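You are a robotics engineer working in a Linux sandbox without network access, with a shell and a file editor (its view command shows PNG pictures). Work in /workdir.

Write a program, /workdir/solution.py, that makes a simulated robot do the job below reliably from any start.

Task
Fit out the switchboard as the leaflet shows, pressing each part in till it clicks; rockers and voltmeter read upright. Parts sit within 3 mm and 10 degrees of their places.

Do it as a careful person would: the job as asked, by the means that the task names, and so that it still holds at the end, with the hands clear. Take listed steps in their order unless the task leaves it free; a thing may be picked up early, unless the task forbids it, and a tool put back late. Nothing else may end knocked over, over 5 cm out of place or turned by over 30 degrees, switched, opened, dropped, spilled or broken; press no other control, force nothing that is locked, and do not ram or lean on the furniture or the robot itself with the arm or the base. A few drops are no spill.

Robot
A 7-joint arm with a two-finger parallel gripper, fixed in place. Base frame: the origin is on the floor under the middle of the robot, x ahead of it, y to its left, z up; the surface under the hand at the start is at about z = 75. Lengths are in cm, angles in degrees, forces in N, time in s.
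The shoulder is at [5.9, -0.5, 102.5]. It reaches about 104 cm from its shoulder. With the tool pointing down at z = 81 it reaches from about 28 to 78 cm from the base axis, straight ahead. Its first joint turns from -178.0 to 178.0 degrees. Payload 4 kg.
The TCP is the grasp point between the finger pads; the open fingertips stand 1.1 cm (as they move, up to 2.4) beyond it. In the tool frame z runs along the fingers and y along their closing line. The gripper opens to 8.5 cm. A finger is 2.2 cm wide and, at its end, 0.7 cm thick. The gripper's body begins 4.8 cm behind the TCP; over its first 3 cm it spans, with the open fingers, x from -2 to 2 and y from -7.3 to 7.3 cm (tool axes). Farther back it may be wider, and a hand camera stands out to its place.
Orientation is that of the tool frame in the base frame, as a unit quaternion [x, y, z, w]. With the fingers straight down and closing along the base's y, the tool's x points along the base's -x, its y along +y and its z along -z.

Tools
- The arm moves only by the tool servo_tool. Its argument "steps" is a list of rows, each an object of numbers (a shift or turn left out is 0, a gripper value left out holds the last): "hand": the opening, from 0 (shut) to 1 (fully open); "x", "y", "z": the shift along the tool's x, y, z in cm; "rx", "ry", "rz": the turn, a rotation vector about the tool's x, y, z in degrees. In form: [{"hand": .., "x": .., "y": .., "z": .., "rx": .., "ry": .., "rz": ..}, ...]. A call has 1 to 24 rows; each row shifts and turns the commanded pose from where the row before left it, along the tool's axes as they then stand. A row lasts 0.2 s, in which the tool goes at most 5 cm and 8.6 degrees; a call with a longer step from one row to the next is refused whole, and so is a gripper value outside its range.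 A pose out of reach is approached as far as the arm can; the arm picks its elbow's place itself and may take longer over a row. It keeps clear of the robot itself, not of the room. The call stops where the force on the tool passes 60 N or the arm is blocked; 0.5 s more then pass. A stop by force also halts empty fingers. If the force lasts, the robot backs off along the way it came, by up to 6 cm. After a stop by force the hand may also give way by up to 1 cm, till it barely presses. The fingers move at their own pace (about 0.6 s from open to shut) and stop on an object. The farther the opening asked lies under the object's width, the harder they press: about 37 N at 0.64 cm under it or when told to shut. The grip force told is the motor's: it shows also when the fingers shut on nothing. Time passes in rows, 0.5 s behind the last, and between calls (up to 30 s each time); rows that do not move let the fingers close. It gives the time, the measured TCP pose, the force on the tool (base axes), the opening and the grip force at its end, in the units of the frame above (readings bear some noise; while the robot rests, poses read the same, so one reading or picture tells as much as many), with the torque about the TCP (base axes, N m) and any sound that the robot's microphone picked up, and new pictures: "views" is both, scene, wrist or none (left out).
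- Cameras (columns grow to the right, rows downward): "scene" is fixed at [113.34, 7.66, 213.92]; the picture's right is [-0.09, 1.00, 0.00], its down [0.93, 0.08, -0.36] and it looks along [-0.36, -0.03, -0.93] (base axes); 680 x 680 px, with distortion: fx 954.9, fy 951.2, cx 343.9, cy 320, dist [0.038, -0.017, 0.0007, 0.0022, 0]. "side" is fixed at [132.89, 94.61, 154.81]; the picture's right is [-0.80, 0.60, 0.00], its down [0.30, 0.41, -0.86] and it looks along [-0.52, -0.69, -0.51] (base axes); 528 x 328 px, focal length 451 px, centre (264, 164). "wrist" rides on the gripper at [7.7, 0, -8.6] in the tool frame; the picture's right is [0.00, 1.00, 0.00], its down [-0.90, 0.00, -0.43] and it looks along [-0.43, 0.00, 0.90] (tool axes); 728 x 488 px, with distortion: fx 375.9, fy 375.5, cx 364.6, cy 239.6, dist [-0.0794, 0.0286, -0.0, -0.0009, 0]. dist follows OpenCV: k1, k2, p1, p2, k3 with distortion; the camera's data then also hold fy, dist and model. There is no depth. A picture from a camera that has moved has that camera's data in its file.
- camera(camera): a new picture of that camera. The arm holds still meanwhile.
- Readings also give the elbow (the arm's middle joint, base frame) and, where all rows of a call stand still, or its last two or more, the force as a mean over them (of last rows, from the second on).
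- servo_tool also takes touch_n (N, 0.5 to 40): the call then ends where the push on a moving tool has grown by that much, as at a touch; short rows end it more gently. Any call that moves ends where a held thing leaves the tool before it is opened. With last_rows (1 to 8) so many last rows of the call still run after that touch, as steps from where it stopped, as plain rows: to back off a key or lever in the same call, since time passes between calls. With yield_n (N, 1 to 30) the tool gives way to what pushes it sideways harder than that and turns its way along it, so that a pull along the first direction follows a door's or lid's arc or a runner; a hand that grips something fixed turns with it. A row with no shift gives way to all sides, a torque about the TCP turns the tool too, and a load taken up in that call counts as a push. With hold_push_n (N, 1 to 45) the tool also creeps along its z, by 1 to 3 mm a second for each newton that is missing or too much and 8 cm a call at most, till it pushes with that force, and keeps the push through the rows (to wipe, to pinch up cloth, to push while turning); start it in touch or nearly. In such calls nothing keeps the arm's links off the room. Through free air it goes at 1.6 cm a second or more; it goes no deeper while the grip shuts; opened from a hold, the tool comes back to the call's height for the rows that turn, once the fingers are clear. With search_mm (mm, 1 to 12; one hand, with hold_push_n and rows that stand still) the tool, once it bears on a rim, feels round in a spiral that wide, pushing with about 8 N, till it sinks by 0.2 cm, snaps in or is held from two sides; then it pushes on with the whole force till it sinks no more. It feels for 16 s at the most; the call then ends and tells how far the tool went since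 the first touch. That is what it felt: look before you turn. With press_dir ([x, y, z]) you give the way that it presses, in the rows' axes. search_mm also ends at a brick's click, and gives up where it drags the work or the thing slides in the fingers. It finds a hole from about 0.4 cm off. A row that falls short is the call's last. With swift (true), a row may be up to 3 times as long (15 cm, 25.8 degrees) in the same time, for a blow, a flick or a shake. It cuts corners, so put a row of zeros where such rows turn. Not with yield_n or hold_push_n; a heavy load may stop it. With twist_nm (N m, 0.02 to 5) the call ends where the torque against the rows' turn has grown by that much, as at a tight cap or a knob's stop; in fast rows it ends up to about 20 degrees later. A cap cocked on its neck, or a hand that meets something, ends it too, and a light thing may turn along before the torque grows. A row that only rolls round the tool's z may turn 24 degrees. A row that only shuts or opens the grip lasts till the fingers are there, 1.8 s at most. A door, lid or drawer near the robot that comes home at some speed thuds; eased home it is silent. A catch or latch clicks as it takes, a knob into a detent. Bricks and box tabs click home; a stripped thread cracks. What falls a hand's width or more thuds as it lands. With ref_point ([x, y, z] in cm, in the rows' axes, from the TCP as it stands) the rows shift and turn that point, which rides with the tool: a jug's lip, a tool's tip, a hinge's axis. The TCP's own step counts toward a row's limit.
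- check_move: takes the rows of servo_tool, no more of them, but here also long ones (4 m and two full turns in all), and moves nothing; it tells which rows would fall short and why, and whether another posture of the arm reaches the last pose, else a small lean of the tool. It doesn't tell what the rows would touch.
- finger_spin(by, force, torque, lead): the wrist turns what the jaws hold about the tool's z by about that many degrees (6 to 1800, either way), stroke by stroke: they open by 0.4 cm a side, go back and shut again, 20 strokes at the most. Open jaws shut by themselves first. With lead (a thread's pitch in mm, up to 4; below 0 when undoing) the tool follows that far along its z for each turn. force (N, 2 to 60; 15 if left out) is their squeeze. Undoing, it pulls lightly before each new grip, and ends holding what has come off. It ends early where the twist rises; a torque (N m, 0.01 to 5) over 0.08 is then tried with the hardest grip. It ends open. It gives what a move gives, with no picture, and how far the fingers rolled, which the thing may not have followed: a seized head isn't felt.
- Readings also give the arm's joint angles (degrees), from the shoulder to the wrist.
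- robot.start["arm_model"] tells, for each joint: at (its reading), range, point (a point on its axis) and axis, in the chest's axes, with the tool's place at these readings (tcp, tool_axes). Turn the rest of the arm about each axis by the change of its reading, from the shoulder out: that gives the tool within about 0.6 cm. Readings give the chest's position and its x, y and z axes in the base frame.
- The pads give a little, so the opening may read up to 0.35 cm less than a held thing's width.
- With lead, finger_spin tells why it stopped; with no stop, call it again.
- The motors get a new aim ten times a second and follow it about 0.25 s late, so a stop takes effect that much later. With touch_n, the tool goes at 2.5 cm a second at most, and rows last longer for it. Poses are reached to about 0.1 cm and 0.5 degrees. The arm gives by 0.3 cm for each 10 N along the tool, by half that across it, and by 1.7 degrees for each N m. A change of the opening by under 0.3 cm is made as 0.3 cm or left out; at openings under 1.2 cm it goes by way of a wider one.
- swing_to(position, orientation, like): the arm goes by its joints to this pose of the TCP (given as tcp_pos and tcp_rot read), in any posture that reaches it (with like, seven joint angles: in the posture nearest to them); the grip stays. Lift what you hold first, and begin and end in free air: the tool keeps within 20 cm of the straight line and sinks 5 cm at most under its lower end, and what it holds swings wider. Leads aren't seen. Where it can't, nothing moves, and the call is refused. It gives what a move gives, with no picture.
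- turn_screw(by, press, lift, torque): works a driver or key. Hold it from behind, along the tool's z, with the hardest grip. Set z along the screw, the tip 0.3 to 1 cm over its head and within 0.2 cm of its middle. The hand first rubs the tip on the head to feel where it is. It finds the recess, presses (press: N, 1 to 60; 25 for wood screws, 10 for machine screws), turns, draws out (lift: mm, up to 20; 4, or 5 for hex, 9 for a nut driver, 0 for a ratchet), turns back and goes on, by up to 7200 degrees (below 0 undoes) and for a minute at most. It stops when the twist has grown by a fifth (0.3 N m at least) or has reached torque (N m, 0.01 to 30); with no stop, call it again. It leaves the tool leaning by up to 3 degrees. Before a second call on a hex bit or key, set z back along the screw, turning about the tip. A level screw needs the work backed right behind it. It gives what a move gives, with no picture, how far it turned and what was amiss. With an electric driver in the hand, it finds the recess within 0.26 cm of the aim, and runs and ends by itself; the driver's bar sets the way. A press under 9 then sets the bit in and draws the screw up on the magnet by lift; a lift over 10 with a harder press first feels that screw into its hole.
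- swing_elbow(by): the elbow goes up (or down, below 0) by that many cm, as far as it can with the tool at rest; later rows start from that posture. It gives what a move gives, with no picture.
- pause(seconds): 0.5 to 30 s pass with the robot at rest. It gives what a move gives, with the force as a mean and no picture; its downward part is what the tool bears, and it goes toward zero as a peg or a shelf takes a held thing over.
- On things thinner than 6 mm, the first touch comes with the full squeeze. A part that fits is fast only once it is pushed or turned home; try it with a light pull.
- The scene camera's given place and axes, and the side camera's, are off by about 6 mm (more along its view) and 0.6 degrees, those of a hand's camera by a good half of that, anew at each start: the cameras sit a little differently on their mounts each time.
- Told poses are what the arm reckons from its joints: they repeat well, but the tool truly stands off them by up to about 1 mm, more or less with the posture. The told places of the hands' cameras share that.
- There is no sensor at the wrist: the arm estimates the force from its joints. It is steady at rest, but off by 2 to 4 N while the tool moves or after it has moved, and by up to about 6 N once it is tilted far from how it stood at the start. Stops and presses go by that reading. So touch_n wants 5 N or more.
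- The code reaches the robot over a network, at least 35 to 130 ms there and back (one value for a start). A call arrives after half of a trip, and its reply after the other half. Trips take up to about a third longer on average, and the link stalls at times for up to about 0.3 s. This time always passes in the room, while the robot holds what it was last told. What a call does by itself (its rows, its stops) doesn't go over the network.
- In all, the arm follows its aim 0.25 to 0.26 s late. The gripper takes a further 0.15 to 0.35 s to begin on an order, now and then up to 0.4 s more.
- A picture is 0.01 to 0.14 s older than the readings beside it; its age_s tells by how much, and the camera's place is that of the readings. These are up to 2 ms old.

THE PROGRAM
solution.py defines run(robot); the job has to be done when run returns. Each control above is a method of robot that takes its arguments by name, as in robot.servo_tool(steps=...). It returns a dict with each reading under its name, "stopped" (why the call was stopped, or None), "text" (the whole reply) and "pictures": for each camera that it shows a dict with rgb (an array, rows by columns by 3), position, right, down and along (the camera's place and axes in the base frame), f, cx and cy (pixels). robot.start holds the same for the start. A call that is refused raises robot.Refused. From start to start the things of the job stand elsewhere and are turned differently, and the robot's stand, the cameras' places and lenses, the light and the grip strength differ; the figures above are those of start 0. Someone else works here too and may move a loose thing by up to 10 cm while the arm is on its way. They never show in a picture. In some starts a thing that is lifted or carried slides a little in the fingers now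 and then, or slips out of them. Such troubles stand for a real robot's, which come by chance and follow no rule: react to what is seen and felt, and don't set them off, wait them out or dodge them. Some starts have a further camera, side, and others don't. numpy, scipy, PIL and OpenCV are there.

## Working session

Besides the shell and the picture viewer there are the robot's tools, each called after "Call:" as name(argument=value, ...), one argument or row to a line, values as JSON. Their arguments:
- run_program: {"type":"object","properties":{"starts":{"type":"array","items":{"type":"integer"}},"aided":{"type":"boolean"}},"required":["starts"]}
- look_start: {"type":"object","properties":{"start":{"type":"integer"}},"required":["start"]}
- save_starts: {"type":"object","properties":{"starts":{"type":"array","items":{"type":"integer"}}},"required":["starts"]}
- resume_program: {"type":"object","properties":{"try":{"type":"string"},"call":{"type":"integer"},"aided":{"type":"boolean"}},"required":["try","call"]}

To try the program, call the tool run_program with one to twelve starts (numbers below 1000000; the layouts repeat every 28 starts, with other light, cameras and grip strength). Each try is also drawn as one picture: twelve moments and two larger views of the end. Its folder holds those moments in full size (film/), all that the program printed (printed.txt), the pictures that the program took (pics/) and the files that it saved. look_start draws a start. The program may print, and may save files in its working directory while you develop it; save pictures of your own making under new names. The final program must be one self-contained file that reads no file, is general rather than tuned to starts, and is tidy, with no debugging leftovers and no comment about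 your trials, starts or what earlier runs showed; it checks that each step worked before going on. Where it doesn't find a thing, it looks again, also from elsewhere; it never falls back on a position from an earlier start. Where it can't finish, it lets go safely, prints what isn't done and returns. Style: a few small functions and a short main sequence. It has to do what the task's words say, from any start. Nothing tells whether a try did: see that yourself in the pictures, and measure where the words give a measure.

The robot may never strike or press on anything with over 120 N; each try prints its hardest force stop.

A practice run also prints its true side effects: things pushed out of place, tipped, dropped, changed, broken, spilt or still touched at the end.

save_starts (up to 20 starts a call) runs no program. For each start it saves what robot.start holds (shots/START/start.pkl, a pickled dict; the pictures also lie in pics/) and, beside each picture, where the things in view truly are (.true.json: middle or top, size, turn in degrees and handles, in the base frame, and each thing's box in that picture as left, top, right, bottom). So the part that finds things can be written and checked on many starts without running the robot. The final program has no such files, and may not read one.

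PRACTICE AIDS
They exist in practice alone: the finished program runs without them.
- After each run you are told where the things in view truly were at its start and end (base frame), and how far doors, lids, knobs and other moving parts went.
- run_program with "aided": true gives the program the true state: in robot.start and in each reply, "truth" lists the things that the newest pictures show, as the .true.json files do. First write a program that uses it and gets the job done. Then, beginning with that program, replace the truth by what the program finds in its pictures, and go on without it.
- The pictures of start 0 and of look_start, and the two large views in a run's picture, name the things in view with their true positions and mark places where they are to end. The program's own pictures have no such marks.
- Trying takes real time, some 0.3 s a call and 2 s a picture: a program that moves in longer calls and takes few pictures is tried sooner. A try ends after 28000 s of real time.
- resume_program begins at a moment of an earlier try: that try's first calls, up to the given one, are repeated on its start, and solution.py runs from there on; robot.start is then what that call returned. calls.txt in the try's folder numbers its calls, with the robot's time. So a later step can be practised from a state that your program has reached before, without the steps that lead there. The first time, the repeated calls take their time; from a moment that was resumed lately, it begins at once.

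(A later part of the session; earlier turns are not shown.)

```bash
cd /workdir; cat src/d_find.py
```

```text
# ---------------------------------------------------------------- finding things

HALF_TURN = pose(axes=turn(Z, 180))
NEEDLE = 225    # where the voltmeter's needle rests when the dial reads upright
CASE_STENCIL = [(-1, slab(29, 25, 0)), (1, slab(25, 21, 0))] + [(-4, corners) for _, corners in CASE[1:]]
LEAFLET_STENCIL = [(-2, slab(50, 6, 0, at=(0, 1))), (1, slab(42, 4, 0, at=(0, 2)))]
HOLDER_STENCIL = [(1, slab(22, 3.4, 0))] + [(-3, slab(0.8, 2, 0, at=(k * PITCH, 0))) for k in range(-2, 3)]
COVER_STENCIL = [(-0.7, slab(27, 7.4, 0)), (1, slab(23.3, 4, 0))]

Fit = namedtuple("Fit", "score pose")


def best(fits):
    return max(fits, key=lambda fit: fit.score, default=Fit(0, None))


def best_fit(views, pieces, guesses, freedom, reaches=(7, 5, 4, 3, 2)):
    """The guess that the pictures bear out best once it is refined."""
    return best(Fit(support(views, pieces, T), T) for T in (refine(views, pieces, T, freedom, reaches) for T in guesses))


def peaks(chart, points, count, apart):
    """The highest values of a chart, and their points in space."""
    radius = round(apart / norm(points[0, 1] - points[0, 0]))
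    for _ in range(count):
        _, value, _, cell = cv2.minMaxLoc(chart)
        yield value, points[cell[::-1]]
        cv2.circle(chart, cell, radius, -1e9, -1)


def matches(chart, points, stencil, yaws, count):
    """Level poses, best first, where a stencil of weighted areas takes in the most of a chart."""
    step, found, kept = norm(points[0, 1] - points[0, 0]), [], []
    reach = math.ceil(norm(stencil[0][1], axis=1).max() / step)
    for yaw in yaws:
        kernel = np.zeros((2 * reach + 1,) * 2, np.float32)
        for weight, corners in stencil:
            cells = (corners @ turn(Z, yaw).T)[:, :2] / step + reach
            cv2.fillConvexPoly(kernel, cv2.convexHull(cells.round().astype(np.int32)), weight)
        scores = cv2.filter2D(chart, -1, kernel, borderType=cv2.BORDER_CONSTANT)
        found += [Fit(score, pose(point, turn(Z, yaw))) for score, point in peaks(scores, points, count, 4)]
    for score, T in sorted(found, key=lambda fit: -fit.score):
        if score > 0 and len(kept) < count and all(norm(T[:3, 3] - other[:3, 3]) > 4 for other in kept):
            kept.append(T)
    return kept


def find_case(view, shape=CASE):
    points = grid(pose(view.point_at(view.K[:2, 2], PANEL)), 130, 130, 0.4)
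    guesses = matches(view.shown("white", points), points, CASE_STENCIL, range(0, 360, 4), 2)
    return best_fit([view], shape, guesses + [T @ HALF_TURN for T in guesses], ON_TABLE)


def calibrate(views, case):
    """The case's pose and the camera's offset from its told place that fit pictures from several sides."""
    mount = inv(views[0].told) @ views[0].camera
    for reach in (20, 16, 12, 8, 5, 3, 2):
        rows, offsets = [], []
        for view in views:
            points, gains, offset = edge_equations(view, CASE, case, reach)
            axes = view.camera[:3, :3]
            rows.append(np.hstack([twist_rows(points, gains, case[:3, 3]) @ ON_TABLE,
                                   -twist_rows((points - view.eye) @ axes, gains @ axes, 0)]))
            offsets.append(offset)
        change = robust_solve(np.vstack(rows), np.concatenate(offsets), reach / 3, 30)
        case, mount = twisted(case, ON_TABLE @ change[:3]), mount @ twisted(np.eye(4), change[3:])
        for view in views:
            view.camera = view.told @ mount
    return case, mount


def find_leaflet(view, case):
    """It stands between the robot and the case, and faces the case."""
    points = grid(pose([*0.7 * case[:2, 3], TABLE + 0.2]), 90, 90, 0.4)
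    yaws = heading(case[:3, 3]) + 90 + np.arange(-45, 46, 3)
    return best_fit([view], LEAFLET, matches(view.shown("white", points), points, LEAFLET_STENCIL, yaws, 2), ON_TABLE)


def find_boards(view, case):
    """The pose and size of the top of each wooden board."""
    points = grid(pose([*case[:2, 3], BOARD_TOP]), 110, 110, 0.25)
    wood = cv2.morphologyEx((view.shown("wood", points) > 0.5).astype(np.uint8), cv2.MORPH_OPEN, np.ones((3, 3)))
    for contour in cv2.findContours(wood, cv2.RETR_EXTERNAL, cv2.CHAIN_APPROX_SIMPLE)[0]:
        if cv2.contourArea(contour) * 0.25 ** 2 > 150:
            middle, sides, yaw = cv2.minAreaRect(points[contour[:, 0, 1], contour[:, 0, 0], :2].astype(np.float32))
            yield pose([*middle, BOARD_TOP], turn(Z, yaw)), np.array(sides)


def find_holder(view, boards):
    """The ridge along the middle of a board in which the breakers stand in a row."""
    fits = []
    for board, _ in boards:
        points = grid(pose([*board[:2, 3], HOLDER_TOP + 1]), 28, 28, 0.2)
        chart = view.shown("wood", points) - view.shown("orange", points)
        for T in matches(chart, points, HOLDER_STENCIL, heading(board[:3, 0]) + np.array([0, 90]), 1):
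            slots = view.shown("wood", apply(T, [(k * PITCH, 0, 0) for k in range(-2, 3)]))
            fits.append(Fit(-slots.mean() - 0.1 * norm(T[:2, 3] - board[:2, 3]), shifted(T, -Z)))
    return best(fits).pose


def find_spots(view, bench):
    """Level places on the mat and the boards: x, y, z and the distance from the leaflet or the table's edge."""
    points = grid(pose([*SHOULDER[:2], TABLE]), 190, 190, 1)
    low, high = bench.floor(points, -3), bench.floor(points, 3)
    table = ((view.shown("mat", points) > 0.5) | (high > TABLE)).astype(np.uint8)
    inland = cv2.distanceTransform(cv2.morphologyEx(table, cv2.MORPH_CLOSE, np.ones((9, 9))), cv2.DIST_L2, 5)
    level = (low == high) & (high < PANEL) & (inland > 7)
    return np.dstack([points[..., :2], high, inland])[::4, ::4][level[::4, ::4]]


@lru_cache(maxsize=None)
def looks(kind):
    """A part's turns, and how it looks from afar in each: 6 cm square, its head's paint and its black apart."""
    part, spins = one_of(kind), range(0, 360, 24) if kind in ("rocker", "breaker") else [0]
    heights = np.linspace(1, -1, 64 if len(spins) > 1 else 160)
    turns = [facing(turn(Z, 137.5 * k) @ [math.sqrt(1 - z * z), 0, z]) @ turn(Z, spin)
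             for k, z in enumerate(heights) for spin in spins]
    middle, images = part.pieces[-1][1].mean(0), []
    for R in turns:
        image = np.zeros((144, 144, 3), np.uint8)
        for paint, corners in back_to_front(part.pieces[-1:] if kind == "breaker" else part.pieces, 1000 * R[2, 2]):
            cells = (((corners - middle) @ R.T)[:, :2] * 24 + 71.5).round().astype(np.int32)
            cv2.fillConvexPoly(image, cv2.convexHull(cells), (0, 255, 0) if paint == "black" else (255, 0, 0))
        images.append(cv2.resize(image, (36, 36), interpolation=cv2.INTER_AREA)[..., :2].transpose(2, 0, 1).ravel())
    return np.array(turns), np.array(images, np.float32), middle


def attitudes(view, part, spot, floor):
    """A few unlike poses in which the part would look as the picture does at the spot."""
    turns, images, middle = looks(part.kind)
    frame = pose(spot, facing(unit(view.eye - spot)))
    points = grid(frame, 9, 9, 1 / 6)
    seen = sample(view.free, view.project(points))
    paints = np.stack([2 * view.shown(paint, points) - seen for paint in (part.pieces[-1][0], "black")])
    scores = np.lib.stride_tricks.sliding_window_view(paints, (2, 36, 36)).reshape(19 * 19, -1) @ images.T
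    telling = (1, 2) if part.kind in ("rocker", "breaker") else (2,)
    ranked, kept = np.argsort(-scores.max(0)), []
    upright = ranked[turns[ranked, :, 2] @ frame[2, :3] > 0.94]
    for k in [upright[0], *ranked[:60]]:
        R = frame[:3, :3] @ turns[k]
        if len(kept) < 6 and all(max(angle(R[:, i], T[:3, i]) for i in telling) > 30 for T in kept):
            row, column = divmod(scores[:, k].argmax(), 19)
            T = pose(apply(frame, [(column - 9) / 6, (row - 9) / 6, 0]) - R @ middle, R)
            ray = view.eye - T[:3, 3]
            kept.append(shifted(T, ray * (floor - apply(T, part.corners)[:, 2].min()) / ray[2]))
    return kept


def likeness(views, part, T):
    """The support for a pose; the ends of the long cover count as much as its sides."""
    whole = support(views, part.pieces, T)
    return (whole + support(views, part.pieces + [(None, slab(21, 7, 0, 2.9))], T)) / 2 if part.kind == "cover" else whole


def settle(bench, views, part, T, reaches=(9, 7, 5, 4, 3, 2)):
    """The part's pose refined from T. It has to rest on something, and on the flat it does so squarely."""
    if T[2, 2] > 0.9999 and bench.in_hole(part, T):
        fit = best_fit(views, part.head, [T], ANY_WAY[:, :2], reaches)
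        return Fit(fit.score + 0.4 * bench.in_holder(T[:3, 3]) + 0.27 * (part.kind == "cover"), fit.pose)
    T = refine(views, part.pieces, T, ANY_WAY, reaches)
    up = T[:3, :3] @ max([Z, -Z] + part.lying, key=lambda up: T[2, :3] @ up)
    fits = [Fit(0, T)]
    if angle(up, Z) < 20:
        pivot = pose(apply(T, part.pieces[-1][1].mean(0)))
        square, ray = pivot @ pose(axes=facing(up).T) @ inv(pivot) @ T, np.mean([view.eye for view in views], 0) - T[:3, 3]
        rises = bench.landings(part, square)
        fits = [Fit(-0.2 * (len(rises) == 1 or angle(up, Z) < 5), T)]
        fits += [Fit(0.1, refine(views, part.pieces, shifted(square, rise * ray / ray[2]), ON_TABLE, reaches[-3:])) for rise in rises]
    return best(Fit(bonus + 0.04 * T[2, 2] + likeness(views, part, T) - bench.unrest(part, T), T) for bonus, T in fits)


def cover_sightings(bench, views, part, points, allowed):
    seen = sum(sample(view.free, view.project(points)) for view in views)
    chart = allowed * sum(view.shown("clear", points) for view in views) / np.maximum(seen, 1)
    for T in matches(chart, points, COVER_STENCIL, range(0, 180, 4), 2):
        leanings = [T @ pose([x, 0, -0.7], turn(X, roll)) @ pose([0, 0, -1.4]) for roll in (0, -16, 16) for x in (0, -1.2, 1.2)]
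        yield best(settle(bench, views, part, guess, (12, 9, 6, 4, 3, 2)) for guess in leanings)


def top_colour(views, T):
    top = apply(T, face((-0.2, -0.9, 1.85), (0.2, 0.2, 1.85)))
    r, g, b = np.median(np.vstack([sample(view.rgb, view.project(top)) for view in views]), axis=0)
    return "blue" if b > r else "red" if g - b < 0.3 * (r - b) else "orange"


def holder_sightings(bench, views, part):
    """Fits of the breakers of this colour that stand in the holder, each found by its button."""
    for slot in (bench.holder @ pose([k * PITCH, 0, 0]) for k in range(-2, 3)):
        showing = [view for view in views if in_sight([view], slot[:3, 3])]
        if not showing:
            continue
        points = grid(slot @ pose(BUTTON[2] * Z), 2.4, 3.2, 0.05)
        specks = [cv2.morphologyEx(view.shown("dark", points), cv2.MORPH_TOPHAT, np.ones((13, 13))) for view in showing]
        guesses = [pose(button, slot[:3, :3]) @ spin @ pose(-BUTTON) for spin in (np.eye(4), HALF_TURN)
                   for depth, button in peaks(cv2.blur(np.min(specks, 0), (7, 7)), points, 2, 0.3) if depth > 0.35]
        fit = best(settle(bench, showing, part, T, (3, 2, 2)) for T in guesses if norm(T[:3, 3] - slot[:3, 3]) < 1)
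        if fit.score and top_colour(showing, fit.pose) == part.pieces[-1][0]:
            yield fit


def twins(part):
    """The half turns after which a part looks much the same."""
    middle = pose(part.pieces[-1][1].mean(0) * Z)
    axes = {"rocker": [Z], "breaker": [X, Y, Z], "cap": [X]}.get(part.kind, [])
    return [middle @ pose(axes=turn(axis, 180)) @ inv(middle) for axis in axes]


def sightings(bench, views, part, centre, size, on_case=False):
    """Fits of whatever looks like the part within a square round the centre."""
    view, size = views[0], size + 24 * (part.kind == "cover")
    points = grid(pose([*centre[:2], (PANEL if on_case else BOARD_TOP) + 1.7]), size, size, 0.25)
    allowed = bench.unexplained(view, points, on_case)
    if on_case:
        yield settle(bench, views, part, bench.seat(part), (4, 3, 2))
    if part.kind == "cover":
        yield from cover_sightings(bench, views, part, points, allowed)
        return
    if part.kind == "breaker" and bench.holder is not None:
        yield from holder_sightings(bench, views, part)
    for paint in ["white", "black"] if part.kind == "voltmeter" else [part.pieces[-1][0]]:
        chart = view.shown(paint, points) * allowed
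        chart = cv2.blur(chart, (4, 4) if part.kind == "breaker" else (7, 7)) - 1.3 * cv2.blur(chart, (45, 45))
        for share, spot in peaks(chart, points, 9 if paint == "black" else 5, 2.8):
            if share < 0.15:
                break
            if part.kind == "breaker" and bench.in_holder(spot):
                continue
            fit = best(settle(bench, views, part, T) for T in attitudes(view, part, spot, bench.floor(spot[None], 0)[0]))
            yield best([fit] + [settle(bench, views, part, fit.pose @ twin, (5, 4, 3, 2)) for twin in twins(part)])


def in_sight(views, point):
    return all(sample(view.free, view.project(point + slab(3, 3, 0))).min() > 0.9 for view in views)


def update_parts(bench, views, centre, size, wanted=None, on_case=False):
    """Check the loose parts in sight and search for those that are missing, no two in one place.

    Returns the parts that were seen.
    """
    claims, seen = [], []
    for part in bench.parts:
        if not views or part.seated or not (part is wanted or part.where is None or in_sight(views, part.centre)):
            continue
        fits = [] if part.where is None else [settle(bench, views, part, part.where, (5, 4, 3, 2))]
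        if best(fits).score < 0.6 or (part is wanted and part.kind != "breaker"):
            fits += sightings(bench, views, part, centre, size, on_case and part is wanted)
        for score, T in fits:
            middle = apply(T, part.middle)
            stayed = part.where is not None and norm(middle - part.centre) < 1.5
            plain = any(in_sight([view], middle) for view in views) and Room(bench.leaflet_blocks(), 0).clearance(middle[None]) > 1.2
            if plain and score > (0.4 if stayed else 0.5 if part is wanted else 0.55):
                claims.append((score + 0.1 * stayed, part, T))
    for _, part, T in sorted(claims, key=lambda claim: -claim[0]):
        if part not in seen and all(norm(apply(T, part.middle) - other.centre) > 2.3 for other in seen):
            part.where = T
            seen.append(part)
    for other in bench.others(None):
        if not other.seated and other not in seen and any(norm(other.centre - part.centre) < 2.3 for part in seen):
            other.where = None
    return seen


def needle_turn(views, T):
    """How far the voltmeter's dial is turned from T, by its red needle; None if that does not show."""
    turns, radii = np.arange(0, 360, 2), np.linspace(0.5, 1.25, 8)
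    rays = np.array([[turn(Z, NEEDLE + a) @ [r, 0, 1.23] for r in radii] for a in turns])
    colour = np.mean([sample(view.rgb, view.project(apply(T, rays))) for view in views], axis=(0, 2))
    redness = colour[:, 0] - colour[:, 1]
    redness -= np.median(redness)
    reddest = turns[redness.argmax()]
    return reddest if redness.max() > max(0.015, 2 * redness[abs(wrap(turns - reddest)) > 30].max()) else None


def lettering_turn(views, T):
    """0 or 180: a rocker's name stands just below its middle, with a blank above; None if that does not show."""
    ink = np.zeros(2)
    for view in views:
        bands = [view.project(grid(T @ pose([0, y, 1.27 + 0.13 * y]), 1.7, 0.6, 0.05)) for y in (-0.45, 0.45)]
        if min(sample(view.free, band).min() for band in bands) > 0.9:
            ink += [abs(np.diff(sample(view.rgb, band).mean(2), axis=1)).mean() for band in bands]
    return 180 * ink.argmax() if ink.max() > 1.6 * ink.min() + 0.002 else None


def button_turn(views, T):
    """0 or 180: the end of a breaker at which its dark button shows."""
    ends = [apply(T @ spin, BUTTON + disc(0.2, 0)) for spin in (np.eye(4), HALF_TURN)]
    return 180 * np.argmax([sum(view.shown("dark", end).mean() for view in views) for end in ends])


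def read_way_up(views, part):
    """Turn the part's pose to the way that its face reads, if that matters and can be seen."""
    reader = {"voltmeter": needle_turn, "rocker": lettering_turn, "breaker": button_turn}.get(part.kind)
    facing_us = [view for view in views if angle(view.eye - part.centre, part.where[:3, 2]) < 50]
    spin = 0 if reader is None else reader(facing_us, part.where) if facing_us else None
    part.readable = spin is not None
    if spin:
        part.where = part.where @ pose(axes=turn(Z, spin))
        if part.kind == "rocker":
            part.where = refine(views, part.pieces, part.where, UPRIGHT if part.where[2, 2] > 0.999 else ANY_WAY, (4, 3, 2))
```

```bash
cd /workdir; cat src/f_bench.py src/g_plan.py
```

```text
# ---------------------------------------------------------------- what is known of the bench

def block(T, corners):
    """The box, or cylinder, round some corners: its frame's inverse, half sizes and rounding."""
    low, high = corners.min(0), corners.max(0)
    return inv(T @ pose((low + high) / 2)), (high - low) / 2, (high - low)[0] / 2 * (len(corners) > 24)


class Room:
    """Blocks on the table that the hand has to keep off."""

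    def __init__(self, blocks, floor=TABLE):
        self.frames, self.halves, self.roundings = (np.array(column) for column in zip(*blocks))
        self.floor = floor

    def clearance(self, points, limit=2.0):
        """The least distance from the points to any block or the floor, up to a limit; below 0 inside."""
        least = min(limit, points[:, 2].min() - self.floor)
        if least < 0:
            return least
        outside = abs(self.frames[:, :3, :3] @ points.T + self.frames[:, :3, 3:]) - self.halves[..., None]
        which, point = np.nonzero(outside.max(1) < least)
        rounding, (x, y, z) = self.roundings[which], outside[which, :, point].T
        x, y = x + rounding, y + rounding
        side = np.hypot(np.maximum(x, 0), np.maximum(y, 0)) + np.minimum(np.maximum(x, y), 0) - rounding
        return (np.hypot(np.maximum(side, 0), np.maximum(z, 0)) + np.minimum(np.maximum(side, z), 0)).min(initial=least)

    def hides(self, eye, points):
        """Whether a block stands between the eye and each point."""
        hidden = np.zeros(points.shape[:-1], bool)
        for frame, half in zip(self.frames, self.halves):
            start = apply(frame, eye)
            way = apply(frame, points) - start + 1e-9
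            a, b = (-half - start) / way, (half - start) / way
            hidden |= np.minimum(a, b).max(-1).clip(0) < np.maximum(a, b).min(-1).clip(None, 1)
        return hidden


@dataclass
class Bench:
    parts: list
    case: np.ndarray = None
    leaflet: np.ndarray = None
    holder: np.ndarray = None
    boards: list = field(default_factory=list)
    spots: np.ndarray = None

    def seat(self, part, spin=0):
        return self.case @ pose(part.seat, turn(Z, spin))

    def case_shape(self):
        """The case as it now looks, with the parts that are in it."""
        return CASE + [(paint, apply(inv(self.case) @ part.where, corners + 0.01 * Z))
                       for part in self.parts if part.seated for paint, corners in part.head]

    def move_case(self, case):
        for part in self.parts:
            if part.seated:
                part.where = case @ inv(self.case) @ part.where
        self.case = case

    def floor(self, points, margin):
        """The height of what lies under each point, with the boards and the case grown by a margin."""
        heights = np.full(points.shape[:-1], TABLE)
        for T, size in self.boards + [(self.case, np.array([25, 21]))]:
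            heights[(abs(apply(inv(T), points)[..., :2]) < size / 2 + margin).all(-1)] = T[2, 3]
        return heights

    def landings(self, part, T):
        """The rises by which a part in this pose might come to rest: on what is under it, or in its seat."""
        corners, seat = apply(T, part.corners), self.seat(part)[:3, 3]
        floors = {self.floor(corners, margin).max() for margin in (-1.2, 0.6)}
        in_seat = T[2, 2] > 0.99 and norm(seat[:2] - T[:2, 3]) < 1.5
        return [floor - corners[:, 2].min() for floor in floors] + [seat[2] - T[2, 3]] * bool(in_seat)

    def unrest(self, part, T):
        """A penalty for a part that would float, or sink in farther than a hole lets it."""
        corners, head = apply(T, part.corners), apply(T, part.head[-1][1])
        floating = (corners[:, 2] - self.floor(corners, 0.8)).min()
        sunk = max((np.minimum(self.floor(corners, -0.8), BOARD_TOP) - corners[:, 2]).max(),
                   (self.floor(head, -0.8) - head[:, 2]).max())
        return 0.8 * np.clip(max(floating, sunk) - 0.25, 0, 0.3)

    def in_holder(self, point):
        return self.holder is not None and (abs(apply(inv(self.holder), point)[:2]) < [11, 1.8]).all()

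    def in_hole(self, part, T):
        """Whether the part would stand in the holder, or loosely in its seat."""
        return (part.kind == "breaker" and self.in_holder(T[:3, 3])) or norm(T[:3, 3] - self.seat(part)[:3, 3]) < 0.5

    def others(self, part):
        return [other for other in self.parts if other is not part and other.where is not None]

    def leaflet_blocks(self):
        face_on = self.leaflet @ pose(axes=LEAFLET_LEAN)
        return [block(face_on, slab(44.5, 32, -3, 0.8, at=(0, 14.85))), block(self.leaflet, slab(44.5, 11, 0, 24, at=(0, 17.5)))]

    def unexplained(self, view, points, on_case):
        """Whether the view of each point is free of the leaflet, the seated parts and, unless on it, the case."""
        blocks = self.leaflet_blocks() + [block(self.case, slab(25, 21, 0, -4))] * (not on_case)
        blocks += [block(part.where, 1.1 * corners) for part in self.parts if part.seated for _, corners in part.pieces]
        return ~Room(blocks).hides(view.eye, points)

    def room(self, without=None, floor=TABLE):
        blocks = self.leaflet_blocks() + [block(self.case, slab(25.1, 21.1, 0, -9))]
        blocks += [block(self.case, slab(0.5, 3.3, 0, 0.75, at=(x, BREAKER_ROW))) for x in (-11.05, 11.05)]
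        blocks += [block(T, slab(*(size + 1), 0, -5)) for T, size in self.boards]
        if self.holder is not None:
            blocks.append(block(self.holder, slab(23, 4.8, 0, -5)))
        blocks += [block(other.where, corners) for other in self.others(without) for _, corners in other.pieces]
        return Room(blocks, floor)


# ---------------------------------------------------------------- planning

HOVER = 3.0    # how far from its end a careful approach begins
Holds = namedtuple("Holds", "poses widths merits firm")    # each pose is the tool's in the part's frame
Move = namedtuple("Move", "cost hold width opening goal final")


def corner_holds(width):
    """Holds with a corner of each pad on a lying breaker, which leave its foot free to go into a slot."""
    for lean, part_turn, tool_turn in itertools.product((30, 37, 45), *[(np.eye(4), HALF_TURN)] * 2):
        corner = pose([-0.18, 0, 2.2 * math.cos(math.radians(lean)) - 0.1], turn(Y, -90 - lean))
        yield part_turn @ corner @ pose([-1.1, 0, -fingertip(width)]) @ tool_turn, width, 0.3, False


@lru_cache(maxsize=None)
def holds(kind):
    """All the ways in which the fingers can sit on a part."""
    rows = list(corner_holds(2.0)) if kind == "breaker" else []
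    for grip in one_of(kind).grips:
        middle = grip.zone.mean(0)
        for y, tilt in itertools.product((grip.axis, -grip.axis), np.arange(0, 360, 7.5)):
            z = turn(y, tilt) @ (X if y[2] else -Z)
            R = np.column_stack([np.cross(y, z), y, z])
            across, _, along = ((grip.zone - middle) @ R).T
            for bite, aside in itertools.product((-0.15, 0.05, 0.3, 0.55, 0.8, 1.1), (0, -0.5, 0.5)):
                share = np.mean((abs(across - aside) < 1.1) & (along < bite))
                if share > 0.33:
                    hold = pose(middle + R @ [aside, 0, bite - fingertip(grip.width)], R)
                    rows.append((hold, grip.width, share - 0.3 * abs(aside) - 0.04 * norm(middle[:2]), grip.firm))
    return Holds(*map(np.array, zip(*rows)))


def tilt_of(tools):
    return np.degrees(np.arccos(np.clip(-tools[..., 2, 2], -1, 1)))


def strain(tools):
    """A penalty for poses that twist the wrist or stretch the arm; infinite if they can't be come down to."""
    stack = tools.reshape(-1, 4, 4)
    above = pose(HOVER * Z) @ stack
    cost = 0.04 * np.maximum(stretch(above) - 68, 0) + abs(joint_angles(stack)[:, [4, 6]]).sum(1) / 1500
    return np.where(within_reach(stack) & within_reach(above), cost, np.inf).reshape(tools.shape[:-2])


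def raised(tool, by):
    """The tool lifted, as nearly straight up as the pads can slide."""
    return shifted(tool, by * unit(Z - tool[2, 1] * tool[:3, 1]))


def crowding(room, tool, width, opening):
    """A penalty for gripping or letting go close to other things; infinite if the hand would touch them."""
    shut, apart = hand_points(round(width, 1)), hand_points(round(opening, 1))
    points = [apply(tool, shut), *[apply(raised(tool, by), apart) for by in (0, 1.2, HOVER)],
              arm_points(joint_angles(tool[None])[0])]
    clear = room.clearance(np.vstack(points), 0.7)
    return 1.2 * (0.7 - clear) if clear > 0.12 else math.inf


def approach(room, tool, width):
    """The penalty for taking a part at this pose, and the opening to come down with."""
    roomy = crowding(room, tool, width, width + 1.5)
    if roomy < 0.3:
        return roomy, width + 1.5
    return min((roomy, width + 1.5), (crowding(room, tool, width, width + 0.8) + 0.3, width + 0.8))


def best_first(poses, merits, penalty, apart=10):
    """Costs and indices, by falling merit less penalty, of poses that are turned some degrees apart.

    The longer the search takes, the sooner it settles for one.
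    """
    merits, judged = merits.copy(), []
    for tried in range(3000):
        index = merits.argmax()
        if judged and min(judged)[0] <= tried / 1500 - merits[index]:
            yield min(judged)
            alike = (poses[:, :3, :3] * poses[min(judged)[1], :3, :3]).sum((1, 2)) > 1 + 2 * math.cos(math.radians(apart))
            merits[alike], judged = -np.inf, [(cost, i) for cost, i in judged if not alike[i]]
        elif merits[index] == -np.inf:
            return
        else:
            cost, merits[index] = penalty(index) - merits[index], -np.inf
            if cost < math.inf:
                judged.append((cost, index))


def pickings(room, part, where):
    """The merit of each hold where the part now is, and a function for its penalty and opening."""
    options = holds(part.kind)
    tools, merits = where @ options.poses, np.full(len(options.poses), -np.inf)
    steep = tilt_of(tools) < 62
    merits[steep] = options.merits[steep] - strain(tools[steep]) - (tilt_of(tools[steep]) / 70) ** 3
    return merits, lru_cache(maxsize=None)(lambda i: approach(room, tools[i], options.widths[i]))


def cheapest(moves):
    return min(filter(None, moves), key=lambda move: move.cost, default=None)


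def seats(bench, part):
    """Costs and poses in which the part can be pressed in. A cover that is far off has to be brought in aslant."""
    leans = (0, 5, -5, 10, -10) if part.kind == "cover" else (0,)
    for spin, lean in itertools.product(part.spins, leans):
        backward = part.kind == "breaker" and spin == 180    # the leaflet shows its button toward the rockers
        yield 1.5 * backward + 0.3 * abs(lean), bench.seat(part, spin) @ pose(axes=turn(X, lean))


def seating(room, part, choices, final):
    """A function that gives the best way to take the part from a pose and put it in a hole: home if final, else loosely."""
    options, (extras, goals) = holds(part.kind), map(np.array, zip(*choices))
    tilts, costs = tilt_of(options.poses), np.full((len(options.poses), len(goals)), np.inf)
    fit = options.firm & (tilts < 31) if final else tilts < 65
    costs[fit] = extras + strain(goals @ options.poses[fit, None]) + 0.012 * tilts[fit, None]
    goals, short = goals[costs.argmin(1)], pose(0.3 * Z * (not final))
    placing = lru_cache(maxsize=None)(
        lambda i: crowding(room, short @ goals[i] @ options.poses[i], options.widths[i], options.widths[i] + 0.8))

    def move_from(where):
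        merits, picking = pickings(room, part, where)
        ranked = best_first(options.poses, merits - costs.min(1), lambda i: placing(i) + (placing(i) < math.inf and picking(i)[0]))
        return next((Move(cost, options.poses[i], options.widths[i], picking(i)[1], goals[i], final) for cost, i in ranked), None)

    return move_from


def resting_places(bench, room, part, start, hold, width, up):
    """Costs and poses, handiest first, in which the part held at `start` can be let go with `up` pointing up."""
    attitude = pose(axes=facing(up).T) @ pose(-part.middle)
    attitude[2, 3] -= apply(attitude, part.corners)[:, 2].min()
    spots = bench.spots
    for other in bench.others(part):
        spots = spots[norm(spots[:, :3] - other.centre, axis=1) > 7.5]
    goals = np.tile([pose(axes=turn(Z, yaw)) @ attitude for yaw in range(0, 360, 15)], (len(spots), 1, 1))
    spots = spots.repeat(24, 0)
    goals[:, :3, 3] += spots[:, :3]
    tools, places = goals @ hold, spots[:, :2]
    merits = (np.minimum(spots[:, 3], 20) / 25 - strain(tools) - abs(joint_angles(tools) - joint_angles(start[None])).max(1) / 300
              - norm(places - start[:2, 3], axis=1) / 70 - norm(places - bench.case[:2, 3], axis=1) / 140
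              - np.maximum(norm(places - SHOULDER[:2], axis=1) - 66, 0) / 20)
    merits[norm(tools[:, :2, 3] - HAND * tools[:, :2, 2] - bench.case[:2, 3], axis=1) > 55] = -np.inf    # the wrist stays over the table

    def penalty(index):
        corners = apply(goals[index], part.corners)
        free = np.ptp(bench.floor(corners, 1)) == 0 and room.clearance(corners + Z) > 0.9
        return crowding(room, tools[index], width, width + 1.2) if free else math.inf

    return ((cost, goals[index]) for cost, index in best_first(goals, merits, penalty, 50))


def move_to_rest(bench, room, part, where, ups, next_move, hold_count, place_count):
    """The best way to set the part down with one of `ups` pointing up, counting in the `next_move` from there."""
    options, (merits, picking), ups = holds(part.kind), pickings(room, part, where), np.array(ups)
    level = abs(options.poses[:, :3, 1] @ ups.T)
    tilts = np.degrees(np.arccos(np.clip(-options.poses[:, :3, 2] @ ups.T, -1, 1)))
    costs = np.where((level < 0.2) & (tilts < 72), level + (tilts / 70) ** 3, np.inf)
    ups, moves = ups[costs.argmin(1)], []

    def penalty(i):
        lowest = (apply(options.poses[i], hand_points(round(options.widths[i], 1))) @ ups[i]).min()
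        clear = lowest - (part.corners @ ups[i]).min()
        return picking(i)[0] + max(0, 0.8 - clear) if clear > 0.25 else math.inf

    for tried, (cost, i) in enumerate(best_first(options.poses, merits - costs.min(1), penalty), 1):
        hold, width = options.poses[i], options.widths[i]
        for effort, goal in itertools.islice(resting_places(bench, room, part, where @ hold, hold, width, ups[i]), place_count):
            if then := next_move(goal):
                moves.append(Move(cost + effort + then.cost, hold, width, picking(i)[1], goal, False))
        if tried >= hold_count * (1 if moves else 2):
            break
    return cheapest(moves)


def plan(bench, part):
    """The next move: into the seat; else upright onto a free spot, or a breaker into a slot; else onto its side."""
    room = bench.room(part)
    seat_it = seating(room, part, seats(bench, part), True)
    slots = [slot for slot in (part.slot, bench.seat(part)) if slot is not None and part.kind == "breaker"]
    slot_it = [seating(room, part, [(0, slot @ spin)], False) for slot in slots for spin in (np.eye(4), HALF_TURN)]

    def stand_it(where, hold_count=2):
        if slots:
            return cheapest(move_from(where) for move_from in slot_it)
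        return move_to_rest(bench, room, part, where, [Z], seat_it, hold_count, 1)

    return ((part.readable and seat_it(part.where)) or stand_it(part.where, 4)
            or (part.lying and move_to_rest(bench, room, part, part.where, part.lying, stand_it, 2, 5)))


def viewpoint(room, target, distance, yaw=0):
    """A free pose of the tool with its camera over the target, looking down as nearly as the arm allows."""
    for tilt, swing in itertools.product((25, 33, 41, 49, 57, 12, 0), (0, 30, -30, 60, -60)):
        camera = pose(target, pointing_down(azimuth(target) + yaw + swing, tilt)) @ pose(axes=HAND_CAMERA[:3, :3])
        tool = camera @ pose([-0.13 * distance, 0, -distance]) @ inv(HAND_CAMERA)
        q = joints(tool)
        if q is not None and stretch(tool) < LONGEST - 1 and room.clearance(body_points(q, 8.5)) > 1.5:
            return tool
    return None


def body_points(q, gap, load=()):
    return np.vstack([apply(tool_pose(q), np.vstack([hand_points(round(gap, 1)), *load])), arm_points(q)])


def lifted(tool, height):
    """The tool at no less than this height, drawn in as far as the arm's reach needs."""
    tool = shifted(tool, max(height - tool[2, 3], 0) * Z)
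    while stretch(tool) > LONGEST - 0.01:
        tool = shifted(tool, -0.3 * turn(Z, azimuth(tool[:3, 3])) @ X)
    return tool


def route(room, start, end, gap, load):
    """Poses that lead from start to end: up, across by the joints no higher than needed, and down."""
    def at_height(tool, height):
        return lifted(shifted(tool, (height - tool[2, 3]) * Z), height)

    def free(tool):
        q = joints(tool, slack=8)
        return q is not None and room.clearance(body_points(q, gap, load)) > 1

    ends = joint_angles(np.array([start, end]))
    tools = [tool_pose(q) for q in np.linspace(*ends, 2 + int(np.ptp(ends, axis=0).max() / 3))]
    heights = np.array([next((height for height in np.arange(lowest, 128) if free(at_height(tool, height))), np.inf)
                        for tool, lowest in zip(tools, np.linspace(start[2, 3], end[2, 3], len(tools)))])
    if np.isinf(heights).any():
        return None
    steps = abs(np.subtract.outer(*[np.arange(len(tools))] * 2))
    slope = max(1.5, 2 * abs(end[2, 3] - start[2, 3]) / len(tools))
    raises = (heights - slope * np.maximum(steps - 1, 0)).max(1)
    return [at_height(tool, height) for tool, height in zip(tools, raises)] + [end]
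```

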